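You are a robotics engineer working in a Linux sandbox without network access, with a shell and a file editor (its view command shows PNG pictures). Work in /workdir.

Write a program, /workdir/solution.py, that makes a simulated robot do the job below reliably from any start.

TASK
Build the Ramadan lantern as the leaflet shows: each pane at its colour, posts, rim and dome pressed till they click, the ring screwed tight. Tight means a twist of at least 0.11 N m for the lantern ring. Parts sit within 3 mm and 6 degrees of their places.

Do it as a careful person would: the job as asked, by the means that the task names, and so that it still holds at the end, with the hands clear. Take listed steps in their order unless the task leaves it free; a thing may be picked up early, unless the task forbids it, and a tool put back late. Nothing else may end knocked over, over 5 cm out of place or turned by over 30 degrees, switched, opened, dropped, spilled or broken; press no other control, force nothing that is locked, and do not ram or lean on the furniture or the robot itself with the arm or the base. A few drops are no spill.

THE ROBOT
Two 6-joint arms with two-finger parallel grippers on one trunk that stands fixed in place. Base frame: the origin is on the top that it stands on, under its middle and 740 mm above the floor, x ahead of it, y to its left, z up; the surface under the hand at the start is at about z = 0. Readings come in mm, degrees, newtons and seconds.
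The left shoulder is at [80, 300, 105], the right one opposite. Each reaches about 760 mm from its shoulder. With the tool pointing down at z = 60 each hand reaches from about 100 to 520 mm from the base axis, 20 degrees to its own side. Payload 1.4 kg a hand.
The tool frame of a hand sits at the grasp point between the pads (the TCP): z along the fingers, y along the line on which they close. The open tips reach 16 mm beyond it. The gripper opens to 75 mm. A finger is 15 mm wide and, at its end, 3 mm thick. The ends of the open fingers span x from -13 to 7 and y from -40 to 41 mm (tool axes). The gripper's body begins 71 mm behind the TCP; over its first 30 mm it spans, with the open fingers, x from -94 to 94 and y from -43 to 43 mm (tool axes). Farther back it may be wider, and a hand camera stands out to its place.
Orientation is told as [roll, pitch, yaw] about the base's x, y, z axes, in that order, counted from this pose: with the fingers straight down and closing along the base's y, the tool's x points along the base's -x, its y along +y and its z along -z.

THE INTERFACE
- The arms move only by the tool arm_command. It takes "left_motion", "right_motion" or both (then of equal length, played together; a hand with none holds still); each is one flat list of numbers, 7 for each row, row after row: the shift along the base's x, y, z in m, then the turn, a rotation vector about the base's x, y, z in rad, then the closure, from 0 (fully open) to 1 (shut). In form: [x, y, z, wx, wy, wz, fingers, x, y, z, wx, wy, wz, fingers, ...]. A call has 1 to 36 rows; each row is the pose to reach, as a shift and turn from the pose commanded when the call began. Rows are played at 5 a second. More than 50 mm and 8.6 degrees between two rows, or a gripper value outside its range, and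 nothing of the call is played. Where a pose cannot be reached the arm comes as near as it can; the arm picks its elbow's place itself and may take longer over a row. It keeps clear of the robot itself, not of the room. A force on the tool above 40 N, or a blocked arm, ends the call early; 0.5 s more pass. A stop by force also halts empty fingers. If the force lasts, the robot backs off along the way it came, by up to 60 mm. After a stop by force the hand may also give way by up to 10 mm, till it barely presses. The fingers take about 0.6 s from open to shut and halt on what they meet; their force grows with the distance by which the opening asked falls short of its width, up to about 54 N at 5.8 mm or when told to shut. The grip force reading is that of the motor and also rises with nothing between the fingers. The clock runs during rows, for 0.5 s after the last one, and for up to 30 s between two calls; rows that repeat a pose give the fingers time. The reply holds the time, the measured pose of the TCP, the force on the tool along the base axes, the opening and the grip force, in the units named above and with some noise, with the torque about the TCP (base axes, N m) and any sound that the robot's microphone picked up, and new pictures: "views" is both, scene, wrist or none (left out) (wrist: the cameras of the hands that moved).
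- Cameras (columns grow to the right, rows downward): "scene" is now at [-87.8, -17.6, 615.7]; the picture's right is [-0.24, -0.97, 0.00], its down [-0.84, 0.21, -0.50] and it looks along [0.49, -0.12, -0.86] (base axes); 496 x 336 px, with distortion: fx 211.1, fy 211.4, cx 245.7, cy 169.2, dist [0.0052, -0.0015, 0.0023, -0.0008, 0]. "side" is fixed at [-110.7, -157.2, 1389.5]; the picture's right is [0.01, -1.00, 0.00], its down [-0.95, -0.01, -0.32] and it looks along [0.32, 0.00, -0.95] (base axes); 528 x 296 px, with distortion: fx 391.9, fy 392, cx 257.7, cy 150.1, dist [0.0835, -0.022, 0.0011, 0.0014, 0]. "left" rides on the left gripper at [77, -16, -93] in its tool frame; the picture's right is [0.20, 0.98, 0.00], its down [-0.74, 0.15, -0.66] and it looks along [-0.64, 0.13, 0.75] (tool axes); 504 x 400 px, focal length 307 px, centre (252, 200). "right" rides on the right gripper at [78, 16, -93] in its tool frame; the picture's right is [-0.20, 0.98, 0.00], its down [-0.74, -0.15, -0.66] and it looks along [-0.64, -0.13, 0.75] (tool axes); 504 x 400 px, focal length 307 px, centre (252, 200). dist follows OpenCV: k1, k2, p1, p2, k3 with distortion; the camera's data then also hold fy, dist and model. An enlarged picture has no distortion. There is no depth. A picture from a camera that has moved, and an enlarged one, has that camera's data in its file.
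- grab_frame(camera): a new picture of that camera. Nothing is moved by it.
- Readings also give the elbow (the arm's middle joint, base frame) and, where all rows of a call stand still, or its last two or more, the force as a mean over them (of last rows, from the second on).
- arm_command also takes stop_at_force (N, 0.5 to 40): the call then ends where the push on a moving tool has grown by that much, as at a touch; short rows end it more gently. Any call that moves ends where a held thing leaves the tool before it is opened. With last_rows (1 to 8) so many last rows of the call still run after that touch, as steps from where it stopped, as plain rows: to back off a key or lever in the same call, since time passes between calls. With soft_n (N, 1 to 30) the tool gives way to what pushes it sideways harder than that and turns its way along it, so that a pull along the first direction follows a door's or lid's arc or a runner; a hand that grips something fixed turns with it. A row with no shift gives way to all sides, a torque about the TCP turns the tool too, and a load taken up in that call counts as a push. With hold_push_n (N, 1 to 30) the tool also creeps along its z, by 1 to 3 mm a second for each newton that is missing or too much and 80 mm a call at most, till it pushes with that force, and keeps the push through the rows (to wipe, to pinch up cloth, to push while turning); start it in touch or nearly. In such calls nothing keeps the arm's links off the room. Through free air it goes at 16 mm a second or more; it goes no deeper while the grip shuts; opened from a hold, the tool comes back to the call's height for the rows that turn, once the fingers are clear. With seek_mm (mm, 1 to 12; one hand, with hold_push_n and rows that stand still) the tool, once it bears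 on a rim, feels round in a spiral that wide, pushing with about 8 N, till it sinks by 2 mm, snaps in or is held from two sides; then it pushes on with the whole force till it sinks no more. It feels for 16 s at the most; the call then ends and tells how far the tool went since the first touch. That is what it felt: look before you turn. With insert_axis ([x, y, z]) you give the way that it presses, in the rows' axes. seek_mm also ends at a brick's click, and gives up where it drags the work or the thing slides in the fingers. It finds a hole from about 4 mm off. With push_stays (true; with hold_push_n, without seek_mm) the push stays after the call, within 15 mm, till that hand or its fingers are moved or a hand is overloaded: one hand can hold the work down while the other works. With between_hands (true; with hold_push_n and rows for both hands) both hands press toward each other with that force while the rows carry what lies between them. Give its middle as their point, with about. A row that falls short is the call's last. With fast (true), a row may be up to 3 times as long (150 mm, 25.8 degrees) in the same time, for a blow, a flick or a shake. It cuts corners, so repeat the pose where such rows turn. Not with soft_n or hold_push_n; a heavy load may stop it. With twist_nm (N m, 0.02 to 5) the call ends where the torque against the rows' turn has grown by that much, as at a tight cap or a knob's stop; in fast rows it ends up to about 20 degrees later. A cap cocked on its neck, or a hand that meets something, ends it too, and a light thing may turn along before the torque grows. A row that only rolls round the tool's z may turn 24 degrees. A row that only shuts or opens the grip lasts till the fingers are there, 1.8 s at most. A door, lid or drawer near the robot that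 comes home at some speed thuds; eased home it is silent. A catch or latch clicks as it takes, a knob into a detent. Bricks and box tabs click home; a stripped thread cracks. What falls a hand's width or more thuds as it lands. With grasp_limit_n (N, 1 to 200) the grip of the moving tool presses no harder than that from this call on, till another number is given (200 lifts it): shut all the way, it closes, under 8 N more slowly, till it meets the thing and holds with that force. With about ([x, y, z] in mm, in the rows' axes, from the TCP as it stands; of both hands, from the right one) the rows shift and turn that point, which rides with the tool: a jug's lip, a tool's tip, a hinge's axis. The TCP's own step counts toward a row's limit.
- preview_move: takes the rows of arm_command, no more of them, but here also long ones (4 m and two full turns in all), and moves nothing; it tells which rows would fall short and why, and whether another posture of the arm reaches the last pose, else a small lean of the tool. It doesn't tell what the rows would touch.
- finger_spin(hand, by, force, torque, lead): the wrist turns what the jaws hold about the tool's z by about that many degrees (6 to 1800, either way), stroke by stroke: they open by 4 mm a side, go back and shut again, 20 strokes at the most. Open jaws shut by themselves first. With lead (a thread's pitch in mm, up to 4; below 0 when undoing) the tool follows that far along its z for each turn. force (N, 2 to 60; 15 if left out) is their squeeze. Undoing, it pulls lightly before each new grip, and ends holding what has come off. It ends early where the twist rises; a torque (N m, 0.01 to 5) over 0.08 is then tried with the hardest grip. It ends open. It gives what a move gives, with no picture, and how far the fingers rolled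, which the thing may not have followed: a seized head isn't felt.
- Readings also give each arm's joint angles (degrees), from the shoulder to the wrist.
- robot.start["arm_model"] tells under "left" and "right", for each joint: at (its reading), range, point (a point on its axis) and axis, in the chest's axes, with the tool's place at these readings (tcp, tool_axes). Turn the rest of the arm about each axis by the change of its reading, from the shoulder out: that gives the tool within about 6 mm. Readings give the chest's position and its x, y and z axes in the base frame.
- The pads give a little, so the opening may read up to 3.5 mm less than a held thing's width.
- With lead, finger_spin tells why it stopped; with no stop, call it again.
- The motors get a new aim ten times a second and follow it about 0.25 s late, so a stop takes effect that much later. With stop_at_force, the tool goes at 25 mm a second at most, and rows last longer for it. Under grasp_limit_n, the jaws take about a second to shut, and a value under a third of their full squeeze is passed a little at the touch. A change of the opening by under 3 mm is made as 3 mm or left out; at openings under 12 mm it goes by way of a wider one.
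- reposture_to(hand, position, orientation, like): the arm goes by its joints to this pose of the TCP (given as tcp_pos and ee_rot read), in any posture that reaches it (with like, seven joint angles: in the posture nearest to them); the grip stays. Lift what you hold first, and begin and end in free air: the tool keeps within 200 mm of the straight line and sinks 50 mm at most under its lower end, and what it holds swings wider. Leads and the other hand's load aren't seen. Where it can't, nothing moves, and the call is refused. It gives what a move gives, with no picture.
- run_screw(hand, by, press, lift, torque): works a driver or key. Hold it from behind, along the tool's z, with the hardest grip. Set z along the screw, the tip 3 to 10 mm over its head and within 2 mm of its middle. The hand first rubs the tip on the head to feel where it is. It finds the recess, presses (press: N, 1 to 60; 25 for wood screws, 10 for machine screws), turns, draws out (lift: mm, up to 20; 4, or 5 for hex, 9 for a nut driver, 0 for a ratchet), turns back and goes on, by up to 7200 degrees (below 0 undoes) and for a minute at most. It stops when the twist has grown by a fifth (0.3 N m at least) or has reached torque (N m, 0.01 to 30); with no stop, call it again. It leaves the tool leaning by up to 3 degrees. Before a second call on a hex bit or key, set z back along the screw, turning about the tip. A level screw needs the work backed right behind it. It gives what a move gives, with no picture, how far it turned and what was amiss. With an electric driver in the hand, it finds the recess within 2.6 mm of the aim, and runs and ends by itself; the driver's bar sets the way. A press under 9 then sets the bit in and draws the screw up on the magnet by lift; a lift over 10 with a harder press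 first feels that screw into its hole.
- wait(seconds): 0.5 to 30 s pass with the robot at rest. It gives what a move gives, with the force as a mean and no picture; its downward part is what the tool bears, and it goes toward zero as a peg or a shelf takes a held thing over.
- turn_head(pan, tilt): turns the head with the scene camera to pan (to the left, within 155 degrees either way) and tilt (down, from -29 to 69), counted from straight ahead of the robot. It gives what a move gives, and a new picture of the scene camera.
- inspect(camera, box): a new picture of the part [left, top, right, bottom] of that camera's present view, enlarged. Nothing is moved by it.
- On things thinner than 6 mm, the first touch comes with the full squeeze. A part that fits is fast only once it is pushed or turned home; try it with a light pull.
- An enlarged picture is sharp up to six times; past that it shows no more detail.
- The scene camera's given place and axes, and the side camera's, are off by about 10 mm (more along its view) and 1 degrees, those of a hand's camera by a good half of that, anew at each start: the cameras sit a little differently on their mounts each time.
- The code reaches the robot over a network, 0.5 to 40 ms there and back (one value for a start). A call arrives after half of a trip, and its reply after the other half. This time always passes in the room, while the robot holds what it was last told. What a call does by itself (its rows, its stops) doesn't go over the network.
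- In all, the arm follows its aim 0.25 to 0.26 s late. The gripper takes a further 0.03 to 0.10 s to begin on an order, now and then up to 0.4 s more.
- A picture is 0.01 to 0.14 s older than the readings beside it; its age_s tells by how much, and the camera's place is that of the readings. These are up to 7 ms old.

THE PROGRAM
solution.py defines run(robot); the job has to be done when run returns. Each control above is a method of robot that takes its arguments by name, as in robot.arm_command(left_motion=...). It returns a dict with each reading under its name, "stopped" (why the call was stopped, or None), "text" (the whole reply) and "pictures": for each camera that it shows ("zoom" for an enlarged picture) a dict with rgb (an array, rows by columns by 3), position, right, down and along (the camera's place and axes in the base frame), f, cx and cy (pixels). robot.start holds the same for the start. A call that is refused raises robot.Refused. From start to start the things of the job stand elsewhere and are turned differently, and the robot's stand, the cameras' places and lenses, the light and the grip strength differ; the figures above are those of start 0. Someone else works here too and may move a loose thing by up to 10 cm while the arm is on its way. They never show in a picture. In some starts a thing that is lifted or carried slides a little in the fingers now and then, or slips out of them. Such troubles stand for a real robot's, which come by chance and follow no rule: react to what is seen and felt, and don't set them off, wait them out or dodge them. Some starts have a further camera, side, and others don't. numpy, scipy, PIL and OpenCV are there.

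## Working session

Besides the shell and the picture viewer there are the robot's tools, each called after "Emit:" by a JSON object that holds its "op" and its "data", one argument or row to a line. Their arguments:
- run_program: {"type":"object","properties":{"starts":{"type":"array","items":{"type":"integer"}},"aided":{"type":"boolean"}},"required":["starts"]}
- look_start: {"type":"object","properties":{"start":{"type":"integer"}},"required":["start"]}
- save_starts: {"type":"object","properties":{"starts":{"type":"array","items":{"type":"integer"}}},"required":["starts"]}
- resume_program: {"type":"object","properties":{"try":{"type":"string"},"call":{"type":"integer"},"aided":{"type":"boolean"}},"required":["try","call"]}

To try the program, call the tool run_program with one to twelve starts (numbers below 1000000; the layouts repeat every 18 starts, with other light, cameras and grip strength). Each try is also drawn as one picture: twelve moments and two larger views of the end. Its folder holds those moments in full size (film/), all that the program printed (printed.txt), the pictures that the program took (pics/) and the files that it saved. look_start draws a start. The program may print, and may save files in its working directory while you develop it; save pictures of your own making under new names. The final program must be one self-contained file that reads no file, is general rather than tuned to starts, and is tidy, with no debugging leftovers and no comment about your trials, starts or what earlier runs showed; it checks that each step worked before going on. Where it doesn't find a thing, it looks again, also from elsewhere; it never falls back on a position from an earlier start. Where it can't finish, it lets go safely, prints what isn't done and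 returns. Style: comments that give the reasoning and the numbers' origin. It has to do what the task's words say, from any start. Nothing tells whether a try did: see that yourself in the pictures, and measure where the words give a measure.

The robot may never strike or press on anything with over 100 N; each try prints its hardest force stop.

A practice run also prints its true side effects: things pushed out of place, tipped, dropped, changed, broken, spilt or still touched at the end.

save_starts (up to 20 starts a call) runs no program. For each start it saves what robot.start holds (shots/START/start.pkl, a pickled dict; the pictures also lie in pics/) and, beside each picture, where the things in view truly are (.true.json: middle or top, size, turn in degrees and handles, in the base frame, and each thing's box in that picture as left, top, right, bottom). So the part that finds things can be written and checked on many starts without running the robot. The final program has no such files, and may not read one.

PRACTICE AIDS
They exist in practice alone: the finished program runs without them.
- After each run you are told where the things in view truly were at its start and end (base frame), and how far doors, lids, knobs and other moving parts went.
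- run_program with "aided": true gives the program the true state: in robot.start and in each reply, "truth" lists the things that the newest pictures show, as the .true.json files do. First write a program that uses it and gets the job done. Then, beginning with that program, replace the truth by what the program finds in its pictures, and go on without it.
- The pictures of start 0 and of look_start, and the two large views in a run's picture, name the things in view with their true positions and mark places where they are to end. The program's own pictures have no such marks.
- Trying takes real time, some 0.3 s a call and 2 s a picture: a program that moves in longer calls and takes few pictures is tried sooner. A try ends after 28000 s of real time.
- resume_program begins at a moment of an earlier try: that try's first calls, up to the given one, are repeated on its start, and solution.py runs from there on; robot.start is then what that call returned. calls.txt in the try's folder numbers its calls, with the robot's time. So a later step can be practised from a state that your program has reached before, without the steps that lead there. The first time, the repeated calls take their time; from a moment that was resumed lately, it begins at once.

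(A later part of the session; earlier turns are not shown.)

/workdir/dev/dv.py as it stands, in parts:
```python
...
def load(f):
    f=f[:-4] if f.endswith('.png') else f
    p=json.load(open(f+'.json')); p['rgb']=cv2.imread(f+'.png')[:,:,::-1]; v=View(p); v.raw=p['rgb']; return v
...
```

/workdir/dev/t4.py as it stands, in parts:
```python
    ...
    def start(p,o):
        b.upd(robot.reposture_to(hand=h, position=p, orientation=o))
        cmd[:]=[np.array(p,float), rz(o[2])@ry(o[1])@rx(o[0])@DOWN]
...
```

```bash
cd /workdir && cat dev/parts.py dev/dv.py dev/x0.py dev/t6.py tmp/m.py
```

```text
def base_model(colours=('red', 'green', 'blue') * 2, d=None):
    d = d or {}
    g = lambda k, v: d.get(k, v)
    top, step = g('top', 30.0), g('step', 16.0)
    model = [Piece('gold', lathe([(g('r0', 77.0), 0), (g('r0', 77.0), g('band', 3.0)), (g('r1', 72.0), step)], 6)),
             Piece('gold', lathe([(g('r2', 69.4), step), (g('r2', 69.4), top)], 6))]
    for k, colour in enumerate(colours):
        R = rz(60 * k + 30)
        w, a, b, z = g('mw', 17.7), g('ma', 52.4), g('mb', 60.3), g('mz', 30.1)
        model.append(Piece(colour, block((a, b), (-w, w), (z,)) @ R.T, Z))
        model.append(Piece(colour, block((b,), (-w, w), (g('mlow', 18.0), z)) @ R.T, R[:, 0]))
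    return model
# offline helpers
import json, pickle, glob, sys, os
exec(open('/workdir/dev/kin.py').read()); exec(open('/workdir/dev/see.py').read()); exec(open('/workdir/dev/parts.py').read())
np.set_printoptions(precision=2,suppress=True,linewidth=170)
def load(f):
    f=f[:-4] if f.endswith('.png') else f
    p=json.load(open(f+'.json')); p['rgb']=cv2.imread(f+'.png')[:,:,::-1]; v=View(p); v.raw=p['rgb']; return v
def draw(v,items,hide=(),gain=1.3,sc=1):
    im=np.clip(v.raw[:,:,::-1]*gain,0,255).astype(np.uint8).copy()
    if sc!=1: im=cv2.resize(im,None,fx=sc,fy=sc,interpolation=cv2.INTER_CUBIC)
    for model,T in items:
        X,n,c=outline(v,model,T,v.mask(hide,3) if len(hide) else None)
        if not len(X): continue
        uv=v.project(apply(T,X)); off,cl=find_edges(v,uv,n,c,3)
        for p,o,k in zip(uv,off,cl):
            cv2.circle(im,tuple(np.round(((p+0.5)*sc-0.5)*8).astype(int)),6,(0,255,0) if k>0.2 and abs(o)<1.2 else (255,0,255),-1,cv2.LINE_AA,3)
    return im
def mont(ims,cols,out='/workdir/tmp/a.png'):
    H=max(i.shape[0] for i in ims); W=max(i.shape[1] for i in ims); rows=(len(ims)+cols-1)//cols
    M=np.zeros((rows*H,cols*W,3),np.uint8)
    for k,i in enumerate(ims): M[k//cols*H:k//cols*H+i.shape[0],k%cols*W:k%cols*W+i.shape[1]]=i
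    cv2.imwrite(out,M)
def show(T): return np.r_[T[:3,3],Rot.from_matrix(T[:3,:3]).as_euler('xyz',degrees=True)]

import pickle
CAM = {'left': np.array([77, -16, -93.0]), 'right': np.array([78, 16, -93.0])}
ALONG = {'left': np.array([-0.64, 0.13, 0.75]), 'right': np.array([-0.64, -0.13, 0.75])}
class Bot:
    def __init__(s, robot):
        s.r = robot; s.last = robot.start; s.cams = dict(robot.start['pictures']); s.grip = {'left': 0.0, 'right': 0.0}; s.log=[]
    def upd(s, r):
        if 'left_tcp_pos' in r: s.last = r
        for k, v in r.get('pictures', {}).items():
            if k != 'zoom': s.cams[k] = v
        return r
    def pose(s, h):
        a = s.last[h + '_ee_rot']
        return np.array(s.last[h + '_tcp_pos']), rz(a[2]) @ ry(a[1]) @ rx(a[0]) @ DOWN
    def move(s, h, p, R=None, grip=None, step=30, **kw):
        p0, R0 = s.pose(h)
        if R is None: R = R0
        if grip is not None: s.grip[h] = grip
        p = np.array(p, float)
        w = Rot.from_matrix(R @ R0.T).as_rotvec()
        n = int(max(1, math.ceil(np.linalg.norm(p - p0) / step), math.ceil(np.degrees(np.linalg.norm(w)) / 8)))
        rows = []
        for i in range(1, n + 1):
            rows += list((p - p0) * i / n / 1000) + list(w * i / n) + [s.grip[h]]
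        r = s.upd(s.r.arm_command(**{h + '_motion': [float(x) for x in rows]}, **kw))
        p1, R1 = s.pose(h)
        print(h, 'to', np.round(p, 1), 'err', np.round(p1 - p, 1), np.round(np.degrees(Rot.from_matrix(R1 @ R.T).as_rotvec()), 1), 'F', r[h + '_contact_force'], 'w', r[h+'_width'], r['stopped'], 'margin', round(margin(h, p, R)))
        for l in r['text'].split('\n'):
            if not any(l.startswith(k) for k in ('time', 'left_', 'right_', 'chest', 'head', 'left joints', 'right joints')): print('   >>', l)
        return r
    def fingers(s, h, g, **kw):
        s.grip[h] = g
        r = s.upd(s.r.arm_command(**{h + '_motion': [0, 0, 0, 0, 0, 0, g] * 3}, **kw))
        print(h, 'fingers', g, r[h + '_width'], r[h + '_gripper_force'], r['stopped'])
        return r
    def grab(s, c):
        return s.upd(s.r.grab_frame(camera=c))['pictures'][c]
    def zoom(s, c, P, half):
        p = s.cams[c]
        d = np.array(P) - p['position']; z = d @ p['along']
        u = p['cx'] + p['f'] * (d @ p['right']) / z; v = p['cy'] + p['f'] * (d @ p['down']) / z
        H, W = p['rgb'].shape[:2]
        w = min(max(half * p['f'] / z, W / 12), W/2); hh = w * H / W
        u = np.clip(u, w, W - w); v = np.clip(v, hh, H - hh)
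        return s.r.inspect(camera=c, box=[int(u - w), int(v - hh), int(u + w), int(v + hh)])['pictures']['zoom']
    def look(s, h, target, dist, az, off_vertical, **kw):
        """camera looks at target from dist, heading az, off_vertical degrees; target 24 deg off the tool axis"""
        R = rz(az) @ ry(-(off_vertical - 24)) @ DOWN
        d = rz(az) @ ry(-off_vertical) @ np.array([0, 0, -1.0])
        p = np.array(target) - d * dist - R @ CAM[h]
        return s.move(h, p, R, views='wrist', **kw)

def run(robot):
    np.set_printoptions(precision=2,suppress=True,linewidth=190)
    b = Bot(robot); h='right'
    b.move(h,[270,-265,120],DOWN,grip=1)
    b.move(h,[268,-265,30],DOWN)
    for k in range(6):
        r=b.upd(robot.arm_command(right_motion=[0,0.012,0,0,0,0,1,0,0.024,0,0,0,0,1,0,0.036,-0.002,0.03,0,0,1],views='none'))
        print(r['right_tcp_pos'],r['right_ee_rot'],r['right_contact_force'],r['stopped'],[(t['centre'],t['yaw']) for t in r.get('truth',[]) if 'base' in t['name']])
    b.move(h,b.pose(h)[0]+np.array([0,-80,0]))
    b.move(h,b.pose(h)[0]+np.array([0,0,100]))
import sys, cv2, numpy as np
# usage: m.py out cols scale files...
out=sys.argv[1]; cols=int(sys.argv[2]); sc=float(sys.argv[3]); fs=sys.argv[4:]
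ims=[cv2.imread(f) for f in fs]
ims=[cv2.resize(i,None,fx=sc,fy=sc,interpolation=cv2.INTER_CUBIC if sc>1 else cv2.INTER_AREA) for i in ims]
H=max(i.shape[0] for i in ims); W=max(i.shape[1] for i in ims)
rows=(len(ims)+cols-1)//cols
M=np.zeros((rows*H,cols*W,3),np.uint8)
for k,(i,f) in enumerate(zip(ims,fs)):
    cv2.putText(i,f.split('/')[-1][:-4],(3,14),0,0.45,(0,255,255),1)
    M[k//cols*H:k//cols*H+i.shape[0],k%cols*W:k%cols*W+i.shape[1]]=i
cv2.imwrite(out,M)
```

View /workdir/start0/pics/000_scene.png

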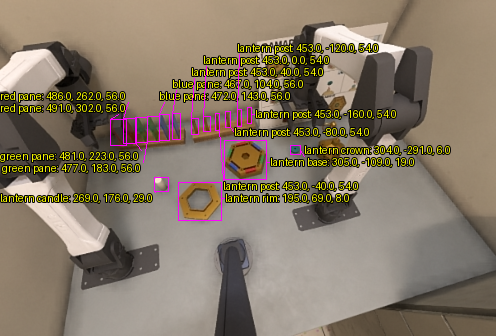

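```bash
cd /workdir && ls runs/*/pics | head -150; cat shots/0/pics/000_scene.true.json | head -c 3000; python3 -c "
import pickle
s=pickle.load(open('shots/0/start.pkl','rb'))
print([k for k in s]); print(s['arm_model']); print(s['text'])"
```

```text
runs/002_start0/pics:
000_left.json
000_left.png
000_right.json
000_right.png
000_scene.json
000_scene.png
000_side.json
000_side.png
001_right.json
001_right.png
001_scene.json
001_scene.png
002_scene.json
002_scene.png
003_zoom.json
003_zoom.png
004_zoom.json
004_zoom.png
005_zoom.json
005_zoom.png
006_zoom.json
006_zoom.png
007_zoom.json
007_zoom.png
008_zoom.json
008_zoom.png
009_zoom.json
009_zoom.png
010_zoom.json
010_zoom.png
011_zoom.json
011_zoom.png

runs/003_start0/pics:
000_left.json
000_left.png
000_right.json
000_right.png
000_scene.json
000_scene.png
000_side.json
000_side.png
003_scene.json
003_scene.png
004_right.json
004_right.png
009_scene.json
009_scene.png
010_zoom.json
010_zoom.png
011_zoom.json
011_zoom.png
012_zoom.json
012_zoom.png
013_zoom.json
013_zoom.png
014_zoom.json
014_zoom.png
015_zoom.json
015_zoom.png
017_right.json
017_right.png
018_zoom.json
018_zoom.png
019_zoom.json
019_zoom.png
022_right.json
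022_right.png
023_zoom.json
023_zoom.png
024_zoom.json
024_zoom.png
025_zoom.json
025_zoom.png
026_zoom.json
026_zoom.png
027_zoom.json
027_zoom.png
028_zoom.json
028_zoom.png
029_zoom.json
029_zoom.png
030_zoom.json
030_zoom.png

runs/004_start0/pics:
000_left.json
000_left.png
000_right.json
000_right.png
000_scene.json
000_scene.png
000_side.json
000_side.png

runs/005_start0/pics:
000_left.json
000_left.png
000_right.json
000_right.png
000_scene.json
000_scene.png
000_side.json
000_side.png

runs/006_start12/pics:
000_left.json
000_left.png
000_right.json
000_right.png
000_scene.json
000_scene.png
000_side.json
000_side.png
001_zoom.json
001_zoom.png
003_left.json
003_left.png
004_zoom.json
004_zoom.png
005_left.json
005_left.png
006_zoom.json
006_zoom.png
007_zoom.json
007_zoom.png
010_left.json
010_left.png
011_zoom.json
011_zoom.png
012_zoom.json
012_zoom.png
013_zoom.json
013_zoom.png
014_left.json
014_left.png
015_zoom.json
015_zoom.png
016_zoom.json
016_zoom.png
017_left.json
017_left.png
019_zoom.json
019_zoom.png
021_right.json
021_right.png
022_zoom.json
022_zoom.png
023_right.json
{"time_s": 0.0, "things": [{"name": "lantern base", "centre": [305.0, -109.0, 19.0], "size": [154.0, 133.0, 38.0], "yaw": -88.0, "tilt": 0, "foot_top_z": [0.0, 38.0], "box": [224, 140, 266, 179]}, {"name": "lantern candle", "centre": [269.0, 176.0, 29.0], "size": [22.0, 22.0, 58.0], "yaw": -149.0, "tilt": 0, "foot_top_z": [0.0, 58.0], "box": [154, 177, 168, 191]}, {"name": "red pane", "centre": [491.0, 302.0, 56.0], "size": [42.0, 4.0, 102.0], "yaw": -7.0, "tilt": 2, "foot_top_z": [5.0, 107.0], "box": [110, 119, 126, 145]}, {"name": "green pane", "centre": [481.0, 223.0, 56.0], "size": [42.0, 4.0, 102.0], "yaw": -7.0, "tilt": 2, "foot_top_z": [5.0, 107.0], "box": [135, 117, 147, 142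]}, {"name": "blue pane", "centre": [472.0, 143.0, 56.0], "size": [42.0, 4.0, 102.0], "yaw": -7.0, "tilt": 2, "foot_top_z": [5.0, 107.0], "box": [159, 114, 169, 140]}, {"name": "red pane", "centre": [486.0, 262.0, 56.0], "size": [42.0, 4.0, 102.0], "yaw": -7.0, "tilt": 2, "foot_top_z": [5.0, 107.0], "box": [123, 118, 136, 143]}, {"name": "green pane", "centre": [477.0, 183.0, 56.0], "size": [42.0, 4.0, 102.0], "yaw": -7.0, "tilt": 2, "foot_top_z": [5.0, 107.0], "box": [147, 116, 159, 141]}, {"name": "blue pane", "centre": [467.0, 104.0, 56.0], "size": [42.0, 4.0, 102.0], "yaw": -7.0, "tilt": 2, "foot_top_z": [5.0, 107.0], "box": [172, 113, 180, 139]}, {"name": "lantern crown", "centre": [304.0, -291.0, 6.0], "size": [34.0, 34.0, 12.0], "yaw": 144.0, "tilt": 0, "foot_top_z": [0.0, 12.0], "box": [290, 145, 300, 154]}, {"name": "lantern post", "centre": [453.0, 40.0, 54.0], "size": [11.0, 11.0, 98.0], "yaw": -90.0, "tilt": 0, "foot_top_z": [5.0, 103.0], "box": [191, 118, 198, 134]}, {"name": "lantern post", "centre": [453.0, 0.0, 54.0], "size": [11.0, 11.0, 98.0], "yaw": -90.0, "tilt": 0, "foot_top_z": [5.0, 103.0], "box": [203, 116, 210, 131]}, {"name": "lantern post", "centre": [453.0, -40.0, 54.0], "size": [11.0, 11.0, 98.0], "yaw": -90.0, "tilt": 0, "foot_top_z": [5.0, 103.0], "box": [215, 113, 219, 130]}, {"name": "lantern post", "centre": [453.0, -80.0, 54.0], "size": [11.0, 11.0, 98.0], "yaw": -90.0, "tilt": 0, "foot_top_z": [5.0, 103.0], "box": [225, 111, 230, 127]}, {"name": "lantern post", "centre": [453.0, -120.0, 54.0], "size": [11.0, 11.0, 98.0], "yaw": -90.0, "tilt": 0, "foot_top_z": [5.0, 103.0], "box": [237, 109, 241, 126]}, {"name": "lantern post", "centre": [453.0, -160.0, 54.0], "size": [11.0, 11.0, 98.0], "yaw": -90.0, "tilt": 0, "foot_top_z": [5.0, 103.0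], "box": [247, 107, 251, 123]}, {"name": "lantern rim", "centre": [195.0, 69.0, 8.0], "size": [138.0, 120.0, 16.0], "yaw": 10.0, "tilt": 0, "foot_top_z": [0.0, 16.0], "box": [178, 182, 221, 220]}]}['stopped', 'text', 'time', 'left_tcp_pos', 'left_ee_rot', 'left_contact_force', 'left_ft_torque', 'left_width', 'left_gripper_force', 'left_joint angles', 'left_elbow', 'right_tcp_pos', 'right_ee_rot', 'right_contact_force', 'right_ft_torque', 'right_width', 'right_gripper_force', 'right_joint angles', 'right_elbow', 'chest position', 'chest axes', 'head pan, tilt', 'pictures', 'arm_model']
{'left': {'at': [0.52, 25.22, 0.0, 74.8, 80.68, 89.44, 0.65], 'range': [[-148.0, 173.0], [-88.0, 118.0], [0.0, 0.0], [2.0, 175.0], [-88.0, 88.0], [2.0, 178.0], [-118.0, 118.0]], 'point': [[60.0, 300.0, -40.9], [80.0, 299.8, 0.0], [80.0, 299.8, 0.0], [192.5, 298.8, 238.9], [444.2, 296.5, 255.3], [482.8, 296.2, 180.9], [442.8, 296.2, 146.1]], 'axis': [[0.0, 0.0, -1.0], [0.0091, 1.0, 0.0], [0.0, 0.0, 0.0], [0.0091, 1.0, 0.0], [0.0091, 1.0, 0.0], [0.9999, -0.0091, -0.0122], [0.0123, 0.0096, 0.9999]], 'slides': [False, False, False, False, False, False, False], 'tcp': [397.2, 294.8, 15.6], 'tool_axes': [[-0.9999, -0.0023, 0.0123], [-0.0024, 1.0, -0.0096], [-0.0123, -0.0096, -0.9999]]}, 'right': {'at': [0.59, 4.76, 0.0, 99.69, 76.32, 89.49, 0.65], 'range': [[-148.0, 173.0], [-88.0, 118.0], [0.0, 0.0], [2.0, 175.0], [-88.0, 88.0], [2.0, 178.0], [-118.0, 118.0]], 'point': [[60.0, -300.0, -40.9], [80.0, -299.8, 0.0], [80.0, -299.8, 0.0], [101.9, -299.5, 263.1], [354.1, -297.0, 260.1], [392.6, -296.6, 185.6], [352.6, -296.7, 150.8]], 'axis': [[0.0, 0.0, 1.0], [-0.0103, 0.9999, 0.0], [0.0, 0.0, 0.0], [-0.0103, 0.9999, 0.0], [-0.0103, 0.9999, 0.0], [-0.9999, -0.0103, 0.0134], [-0.0135, 0.0087, -0.9999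]], 'slides': [False, False, False, False, False, False, False], 'tcp': [306.9, -295.5, 20.4], 'tool_axes': [[-0.9999, 0.0011, 0.0135], [0.0012, 1.0, 0.0087], [-0.0135, 0.0087, -0.9999]]}}
time: 0.0
left_tcp_pos: [397.0, 294.6, 120.7]
left_ee_rot: [-0.5, 0.7, 0.1]
left_contact_force: [0.1, 0.1, -0.8]
left_ft_torque: [0.01, 0.02, 0.01]
left_width: 75.0
left_gripper_force: 0.1
left_joint angles: [0.5, 25.2, 0.0, 74.8, 80.7, 89.4, 0.7]
left_elbow: [192.0, 299.2, 343.9]
right_tcp_pos: [307.0, -295.6, 125.5]
right_ee_rot: [0.5, 0.8, -0.1]
right_contact_force: [0.0, 0.9, 0.8]
right_ft_torque: [-0.05, 0.0, 0.0]
right_width: 75.0
right_gripper_force: 0.1
right_joint angles: [0.6, 4.8, 0.0, 99.7, 76.3, 89.5, 0.6]
right_elbow: [101.8, -299.9, 368.0]
chest position: [-0.2, -0.0, 105.0]
chest axes: [[1.0, 0.0, 0.0], [0.0, 1.0, 0.0], [0.0, 0.0, 1.0]]
head pan, tilt: [-13.7, 59.9]
```

```bash
cd /workdir && python3 tmp/m.py tmp/a.png 4 0.8 runs/002_start0/pics/0{03,04,05,06,07,08,09,10,11}_zoom.png runs/003_start0/pics/0{10,11,12,13,14,15}_zoom.png runs/003_start0/pics/018_zoom.png; python3 tmp/m.py tmp/b.png 4 0.8 runs/006_start12/pics/0[0-9][0-9]_{zoom,left,right}.png; ls runs/0{07,08,09,10,11}*/pics/*.png | tr '\n' ' '
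```

```text
runs/007_start9/pics/000_left.png runs/007_start9/pics/000_right.png runs/007_start9/pics/000_scene.png runs/007_start9/pics/000_side.png runs/007_start9/pics/036_scene.png runs/008_start0/pics/000_left.png runs/008_start0/pics/000_right.png runs/008_start0/pics/000_scene.png runs/008_start0/pics/000_side.png runs/008_start0/pics/001_scene.png runs/008_start0/pics/006_scene.png runs/008_start0/pics/007_zoom.png runs/008_start0/pics/008_zoom.png runs/008_start0/pics/010_scene.png runs/008_start0/pics/011_zoom.png runs/008_start0/pics/012_zoom.png runs/008_start0/pics/013_right.png runs/008_start0/pics/015_right.png runs/008_start0/pics/016_zoom.png runs/008_start0/pics/017_zoom.png runs/008_start0/pics/037_scene.png runs/009_start0/pics/000_left.png runs/009_start0/pics/000_right.png runs/009_start0/pics/000_scene.png runs/009_start0/pics/000_side.png runs/009_start0/pics/007_scene.png runs/009_start0/pics/011_scene.png runs/009_start0/pics/015_scene.png runs/009_start0/pics/018_scene.png runs/010_start6/pics/000_left.png runs/010_start6/pics/000_right.png runs/010_start6/pics/000_scene.png runs/010_start6/pics/000_side.png runs/011_start10/pics/000_left.png runs/011_start10/pics/000_right.png runs/011_start10/pics/000_scene.png runs/011_start10/pics/000_side.png 
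```

View /workdir/tmp/a.png

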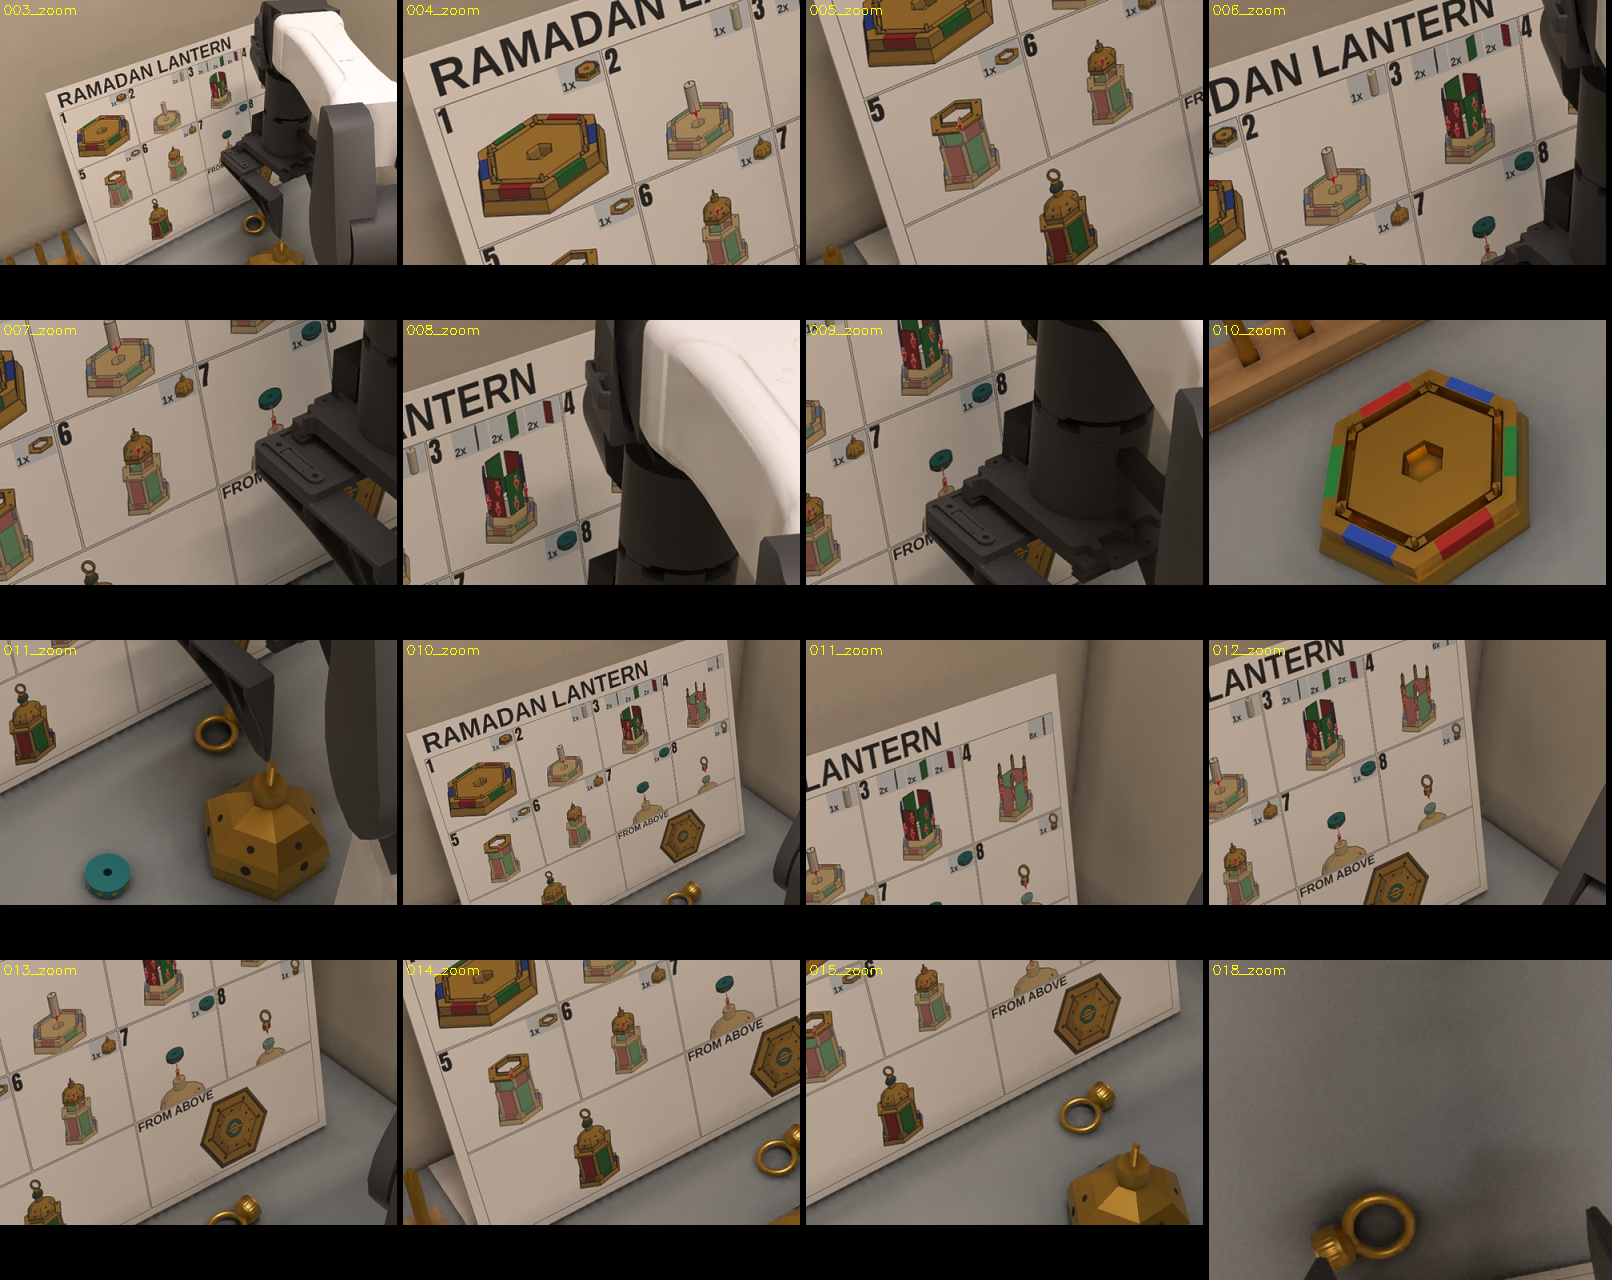

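View /workdir/tmp/b.png

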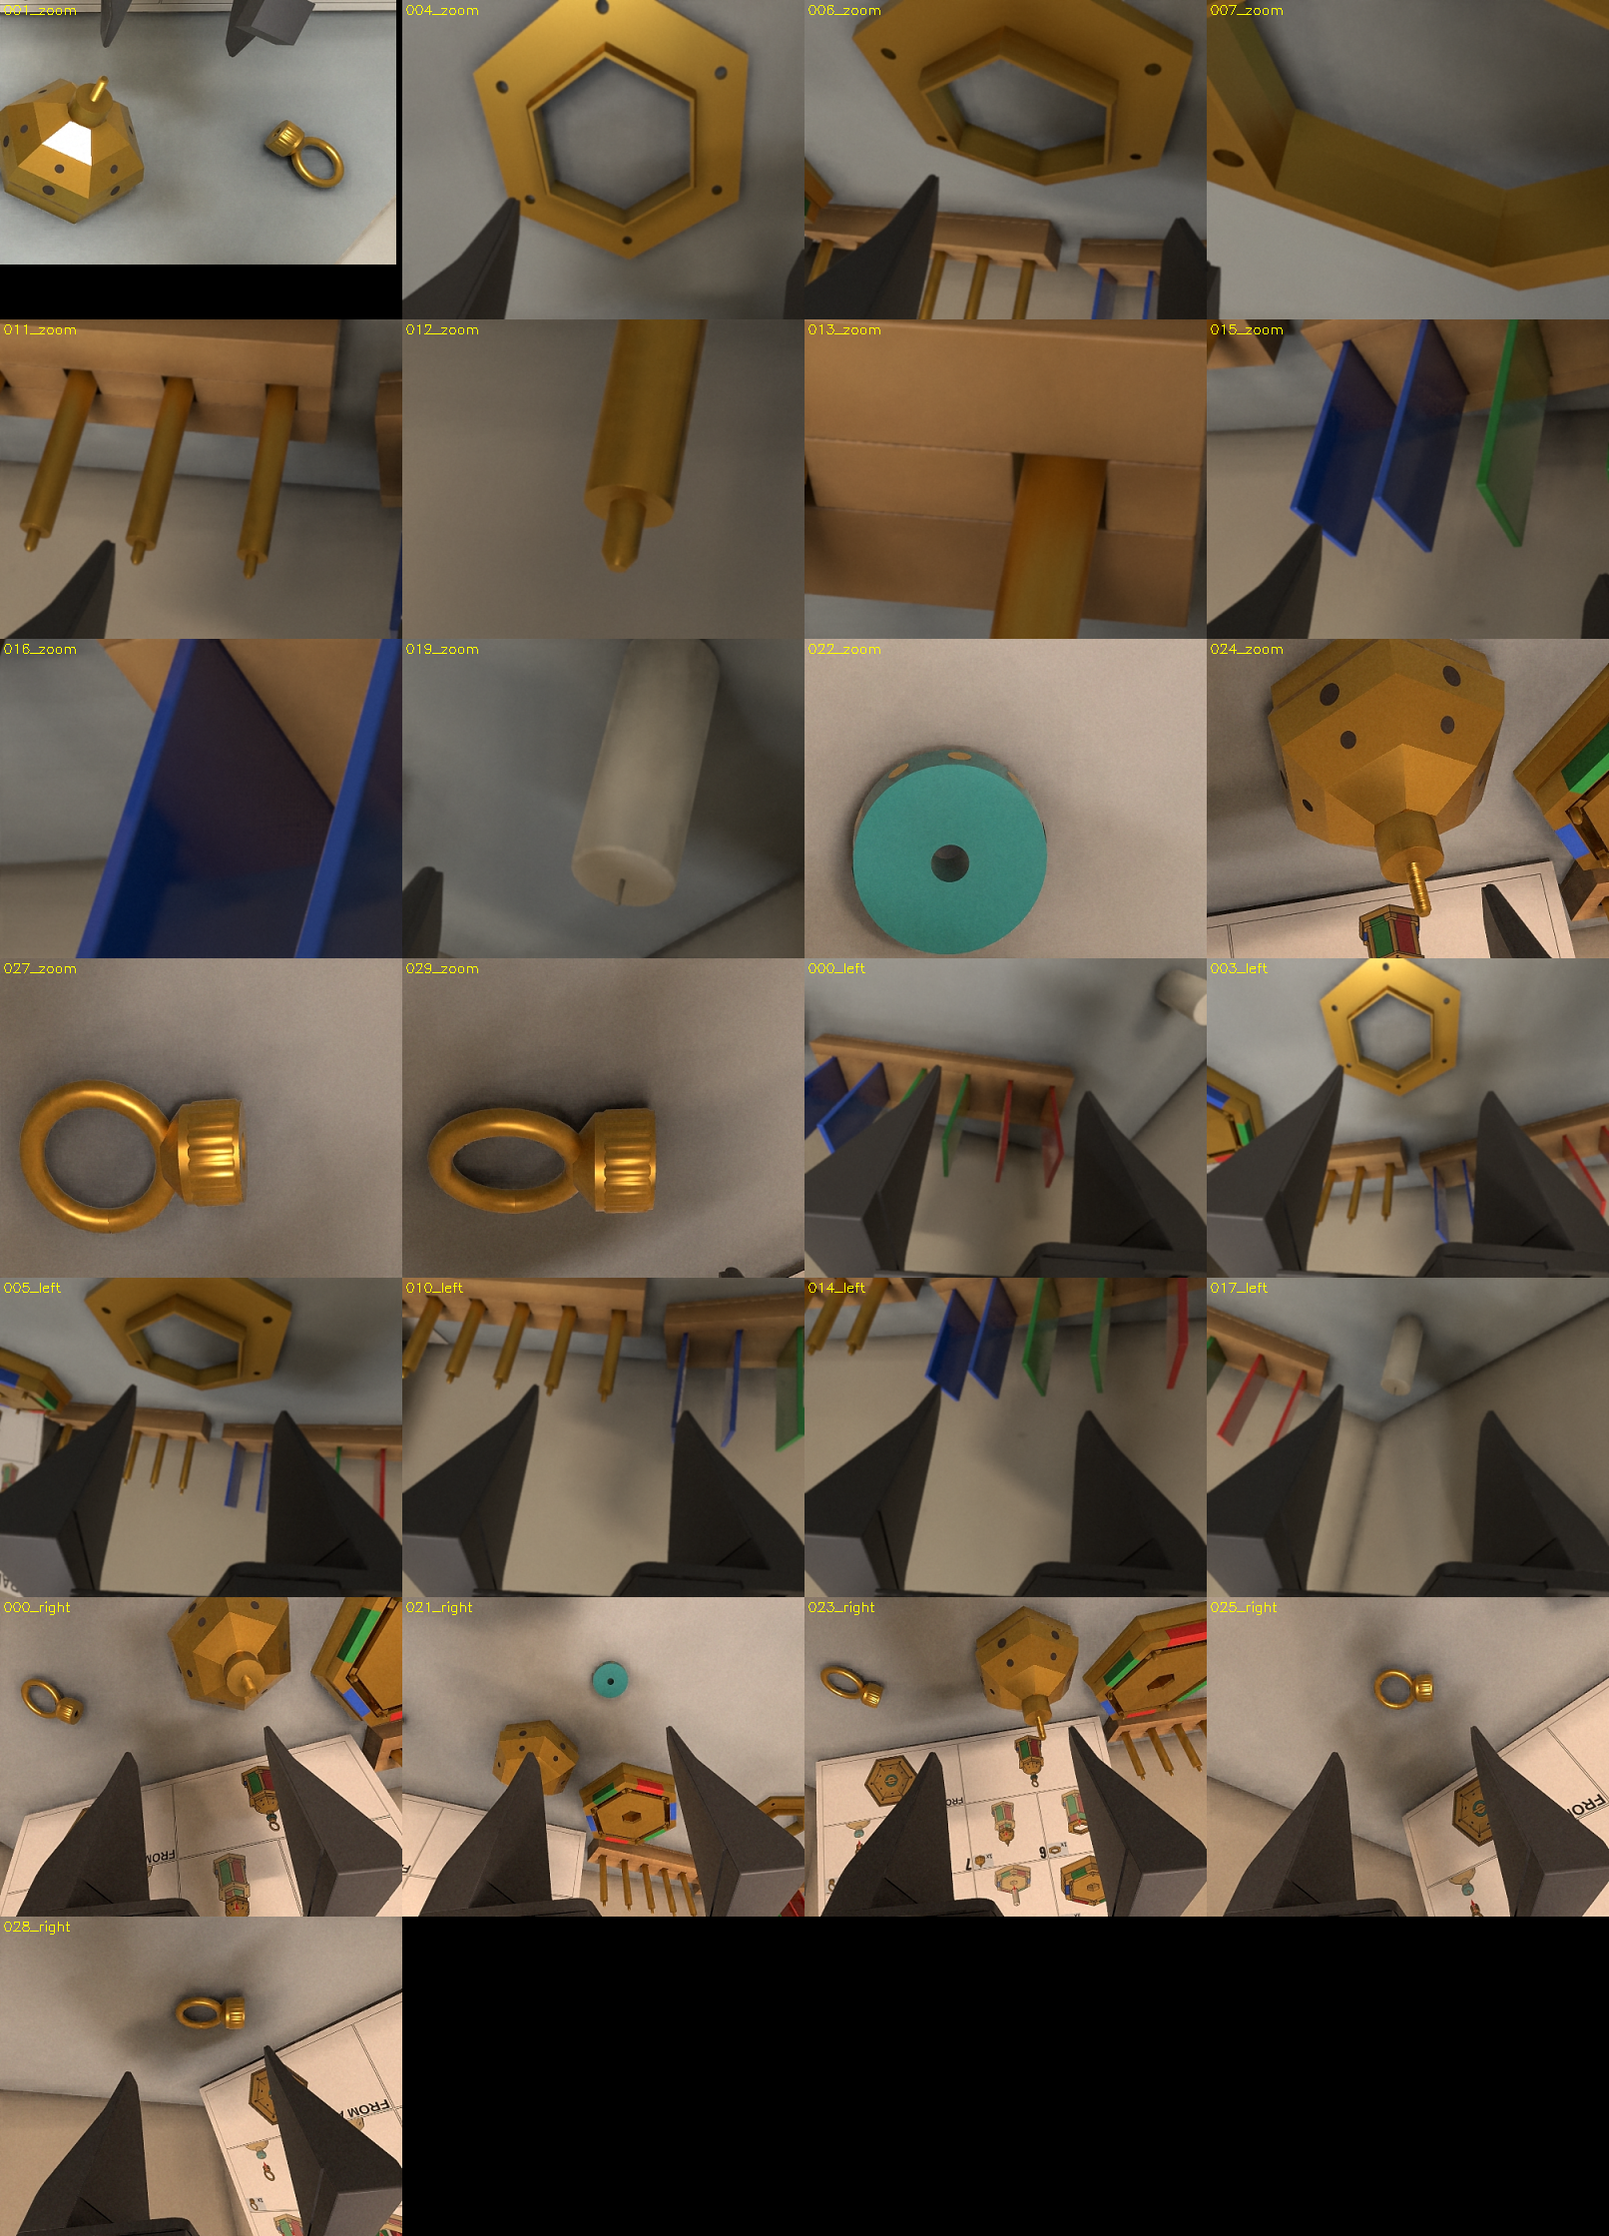

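```bash
cd /workdir && cat runs/003_start0/pics/022_right.json; echo; cat runs/003_start0/pics/023_zoom.json; echo; cat runs/002_start0/printed.txt | tail -20; python3 - <<'E'
import pickle,json,glob
s=pickle.load(open('shots/0/start.pkl','rb'))
print({k:v for k,v in s['pictures']['left'].items() if k!='rgb'})
print({k:v for k,v in s['pictures']['scene'].items() if k!='rgb'})
for n in range(18):
    th={}
    for f in glob.glob(f'shots/{n}/pics/*.true.json'):
        for t in json.load(open(f))['things']:
            th.setdefault(t['name'],set()).add((t['centre'][0],t['centre'][1],t['yaw']))
    o=f'{n:2d} '
    for k in ('base','candle','rim','crown','dome','ring'):
        v=th.get('lantern '+k)
        o+=k[:3]+(' %d,%d,%d '%tuple(list(v)[0]) if v else ' - ')
    P=sorted(th['lantern post'],key=lambda p:p[1]); o+='post %d,%d..%d,%d '%(P[0][0],P[0][1],P[-1][0],P[-1][1])
    P=sorted([p for k in th if 'pane' in k for p in th[k]],key=lambda p:p[1]); o+='pane %d,%d..%d,%d y%d'%(P[0][0],P[0][1],P[-1][0],P[-1][1],P[0][2])
    s=pickle.load(open(f'shots/{n}/start.pkl','rb'))
    print(o, s['left_tcp_pos'], s['right_tcp_pos'],[k for k in th if 'lantern' not in k and 'pane' not in k])
E
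```

```text
{"position": [206.8, -120.7, 217.0], "right": [0.0322, 0.9994, -0.0118], "down": [0.761, -0.0169, 0.6484], "along": [0.6479, -0.0298, -0.7612], "f": 306.7, "cx": 252.0, "cy": 200.0, "age_s": 0.029}
{"position": [206.9, -120.6, 216.9], "right": [0.0321, 0.9994, -0.0118], "down": [0.7612, -0.0168, 0.6482], "along": [0.6477, -0.0298, -0.7614], "f": 608.5, "cx": 202.4, "cy": 339.9, "age_s": 0.036}
left_ee_rot: [-0.6, 0.7, 0.1]
left_contact_force: [-0.3, -0.2, 0.1]
left_ft_torque: [-0.01, -0.02, 0.03]
left_width: 75.0
left_gripper_force: 0.0
left_joint angles: [0.5, 25.2, 0.0, 74.8, 80.7, 89.4, 0.7]
left_elbow: [192.0, 299.2, 343.9]
right_tcp_pos: [232.0, -407.3, 170.9]
right_ee_rot: [0.5, 1.3, -0.2]
right_contact_force: [0.5, 0.5, -1.0]
right_ft_torque: [-0.02, -0.04, -0.02]
right_width: 75.0
right_gripper_force: 0.0
right_joint angles: [-26.4, -4.8, 0.0, 98.9, 87.2, 90.1, -26.2]
right_elbow: [58.1, -298.9, 368.1]
chest position: [-0.2, -0.0, 105.0]
chest axes: [[1.0, 0.0, 0.0], [0.0, 1.0, 0.0], [0.0, 0.0, 1.0]]
head pan, tilt: [-35.0, 40.0]
3.06 times; it has an f, cx and cy of its own {'position': array([-80.9, -55.3, 645.6]), 'right': array([-0.5733, -0.8193,  0.    ]), 'down': array([-0.5268,  0.3687, -0.7659]), 'along': array([ 0.6275, -0.4391, -0.643 ]), 'f': 646.9, 'cx': 265.1, 'cy': 193.6, 'age_s': 0.037, 'rgb': (331, 496, 3)}
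[{'name': 'lantern base', 'centre': [305.0, -109.0, 19.0], 'size': [154.0, 133.0, 38.0], 'yaw': -88.0, 'tilt': 0, 'foot_top_z': [0.0, 38.0]}, {'name': 'lantern candle', 'centre': [269.0, 176.0, 29.0], 'size': [22.0, 22.0, 58.0], 'yaw': -149.0, 'tilt': 0, 'foot_top_z': [0.0, 58.0]}, {'name': 'red pane', 'centre': [491.0, 302.0, 56.0], 'size': [42.0, 4.0, 102.0], 'yaw': -7.0, 'tilt': 2, 'foot_top_z': [5.0, 107.0]}, {'name': 'green pane', 'centre': [481.0, 223.0, 56.0], 'size': [42.0, 4.0, 102.0], 'yaw': -7.0, 'tilt': 2, 'foot_top_z': [5.0, 107.0]}, {'name': 'blue pane', 'centre': [472.0, 143.0, 56.0], 'size': [42.0, 4.0, 102.0], 'yaw': -7.0, 'tilt': 2, 'foot_top_z': [5.0, 107.0]}, {'name': 'red pane', 'centre': [486.0, 262.0, 56.0], 'size': [42.0, 4.0, 102.0], 'yaw': -7.0, 'tilt': 2, 'foot_top_z': [5.0, 107.0]}, {'name': 'green pane', 'centre': [477.0, 183.0, 56.0], 'size': [42.0, 4.0, 102.0], 'yaw': -7.0, 'tilt': 2, 'foot_top_z': [5.0, 107.0]}, {'name': 'blue pane', 'centre': [467.0, 104.0, 56.0], 'size': [42.0, 4.0, 102.0], 'yaw': -7.0, 'tilt': 2, 'foot_top_z': [5.0, 107.0]}, {'name': 'lantern crown', 'centre': [304.0, -291.0, 6.0], 'size': [34.0, 34.0, 12.0], 'yaw': 144.0, 'tilt': 0, 'foot_top_z': [0.0, 12.0]}, {'name': 'lantern post', 'centre': [453.0, 40.0, 54.0], 'size': [11.0, 11.0, 98.0], 'yaw': -90.0, 'tilt': 0, 'foot_top_z': [5.0, 103.0]}, {'name': 'lantern post', 'centre': [453.0, 0.0, 54.0], 'size': [11.0, 11.0, 98.0], 'yaw': -90.0, 'tilt': 0, 'foot_top_z': [5.0, 103.0]}, {'name': 'lantern post', 'centre': [453.0, -40.0, 54.0], 'size': [11.0, 11.0, 98.0], 'yaw': -90.0, 'tilt': 0, 'foot_top_z': [5.0, 103.0]}, {'name': 'lantern post', 'centre': [453.0, -80.0, 54.0], 'size': [11.0, 11.0, 98.0], 'yaw': -90.0, 'tilt': 0, 'foot_top_z': [5.0, 103.0]}, {'name': 'lantern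 post', 'centre': [453.0, -120.0, 54.0], 'size': [11.0, 11.0, 98.0], 'yaw': -90.0, 'tilt': 0, 'foot_top_z': [5.0, 103.0]}, {'name': 'lantern post', 'centre': [453.0, -160.0, 54.0], 'size': [11.0, 11.0, 98.0], 'yaw': -90.0, 'tilt': 0, 'foot_top_z': [5.0, 103.0]}, {'name': 'lantern rim', 'centre': [195.0, 69.0, 8.0], 'size': [138.0, 120.0, 16.0], 'yaw': 10.0, 'tilt': 0, 'foot_top_z': [0.0, 16.0]}]
{'position': array([321.5, 279.1, 215. ]), 'right': array([-0.2047,  0.9788, -0.006 ]), 'down': array([0.7459, 0.1598, 0.6466]), 'along': array([ 0.6338,  0.1279, -0.7628]), 'f': 306.7, 'cx': 252.0, 'cy': 200.0, 'age_s': 0.027}
{'position': array([-87.8, -17.6, 615.7]), 'right': array([-0.2376, -0.9714,  0.    ]), 'down': array([-0.8402,  0.2055, -0.5019]), 'along': array([ 0.4875, -0.1192, -0.865 ]), 'f': 211.1, 'cx': 245.7, 'cy': 169.2, 'fy': 211.4, 'dist': array([ 0.0052, -0.0015,  0.0023, -0.0008,  0.    ]), 'model': 'radial', 'age_s': 0.037}
 0 bas 305,-109,-88 can 269,176,-149 rim 195,69,10 cro 304,-291,144 dom - rin - post 453,-160..453,40 pane 467,104..491,302 y-7 [397.0, 294.6, 120.7] [307.0, -295.6, 125.5] []
 1 bas 302,-129,74 can 433,89,12 rim 288,89,-101 cro 249,-297,169 dom - rin - post 453,-160..453,40 pane 457,143..449,343 y2 [397.6, 294.8, 125.6] [306.8, -295.6, 125.7] []
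 2 bas 262,-160,87 can 375,224,178 rim 278,38,-92 cro 373,-533,126 dom - rin - post 453,-160..453,40 pane 467,98..477,298 y-3 [397.8, 294.6, 126.0] [305.8, -295.0, 126.4] []
 3 bas 257,16,168 can 284,441,124 rim 230,259,95 cro 352,-250,-19 dom - rin - post 453,40..453,240 pane 433,301..471,497 y-11 [257.6, 479.3, 124.9] [306.1, -295.7, 126.9] []
 4 bas 313,-123,115 can 408,395,-99 rim 219,78,111 cro 336,-607,-35 dom - rin - post 453,-160..453,40 pane 481,105..474,304 y2 [398.4, 294.5, 123.6] [300.8, -296.8, 128.1] []
 5 bas 271,-156,-176 can 120,-113,83 rim 329,20,-88 cro 268,-445,-149 dom - rin - post 453,-160..453,40 pane 457,140..454,340 y1 [396.4, 295.0, 128.2] [306.0, -295.4, 126.0] []
 6 bas 268,-181,-163 can 365,203,119 rim 233,86,-70 cro 366,-334,116 dom - rin - post 459,-160..455,40 pane 466,97..455,297 y3 [397.4, 294.7, 125.4] [307.2, -295.4, 125.3] []
 7 bas 240,-121,-20 can 514,118,-102 rim 326,75,-81 cro 359,-493,47 dom - rin - post 453,-160..453,40 pane 448,148..448,348 y0 [398.3, 294.3, 128.6] [306.8, -295.4, 125.8] []
 8 bas 333,-105,-90 can 404,435,116 rim 299,162,-133 cro 308,-540,-146 dom - rin - post 453,-110..453,90 pane 453,143..453,343 y0 [397.4, 294.6, 120.7] [306.6, -294.9, 125.8] []
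 9 bas 333,-150,-89 can 452,387,102 rim 288,43,-90 cro 361,-423,61 dom - rin - post 453,-160..453,40 pane 467,125..448,324 y6 [397.1, 295.1, 127.8] [308.0, -295.0, 125.2] []
10 bas 247,-101,174 can 515,198,5 rim 279,132,151 cro 324,-412,-75 dom - rin - post 446,-109..451,91 pane 453,170..434,369 y5 [399.4, 294.6, 116.0] [307.1, -295.4, 125.6] []
11 bas 290,-122,-9 can 357,276,-131 rim 266,87,-120 cro 332,-314,132 dom - rin - post 453,-160..453,40 pane 455,98..449,298 y2 [398.3, 294.3, 126.0] [305.7, -295.2, 127.5] []
12 bas 335,-110,-87 can 337,400,-149 rim 295,138,111 cro 174,-211,-109 dom - rin - post 445,-108..452,92 pane 495,149..461,346 y10 [397.4, 294.5, 126.9] [307.2, -295.9, 125.3] []
13 bas 186,-69,11 can 310,-28,124 rim 221,149,-86 cro 310,-143,-81 dom - rin - post 437,-109..450,91 pane 360,160..392,357 y-9 [306.0, 295.4, 127.8] [292.7, -375.3, 126.4] []
14 bas 289,-129,-33 can 265,252,-8 rim 272,106,-155 cro 329,-506,-92 dom - rin - post 453,-160..453,40 pane 480,128..460,327 y6 [396.0, 294.8, 118.5] [307.3, -295.1, 123.7] []
15 bas 313,-78,-109 can 509,359,2 rim 335,100,-90 cro 195,-419,-41 dom - rin - post 453,-110..453,90 pane 362,214..437,400 y-22 [398.6, 294.8, 125.6] [307.0, -295.5, 125.3] []
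16 bas 330,-135,-90 can 284,222,12 rim 257,70,175 cro 286,-419,-9 dom - rin - post 448,-159..451,41 pane 451,122..459,322 y-2 [396.1, 294.6, 126.2] [306.3, -295.4, 125.4] []
17 bas 315,-125,-100 can 518,267,108 rim 189,49,7 cro 352,-279,-8 dom - rin - post 453,-160..453,40 pane 451,140..446,340 y1 [398.5, 294.6, 125.7] [306.3, -294.8, 125.6] []
```

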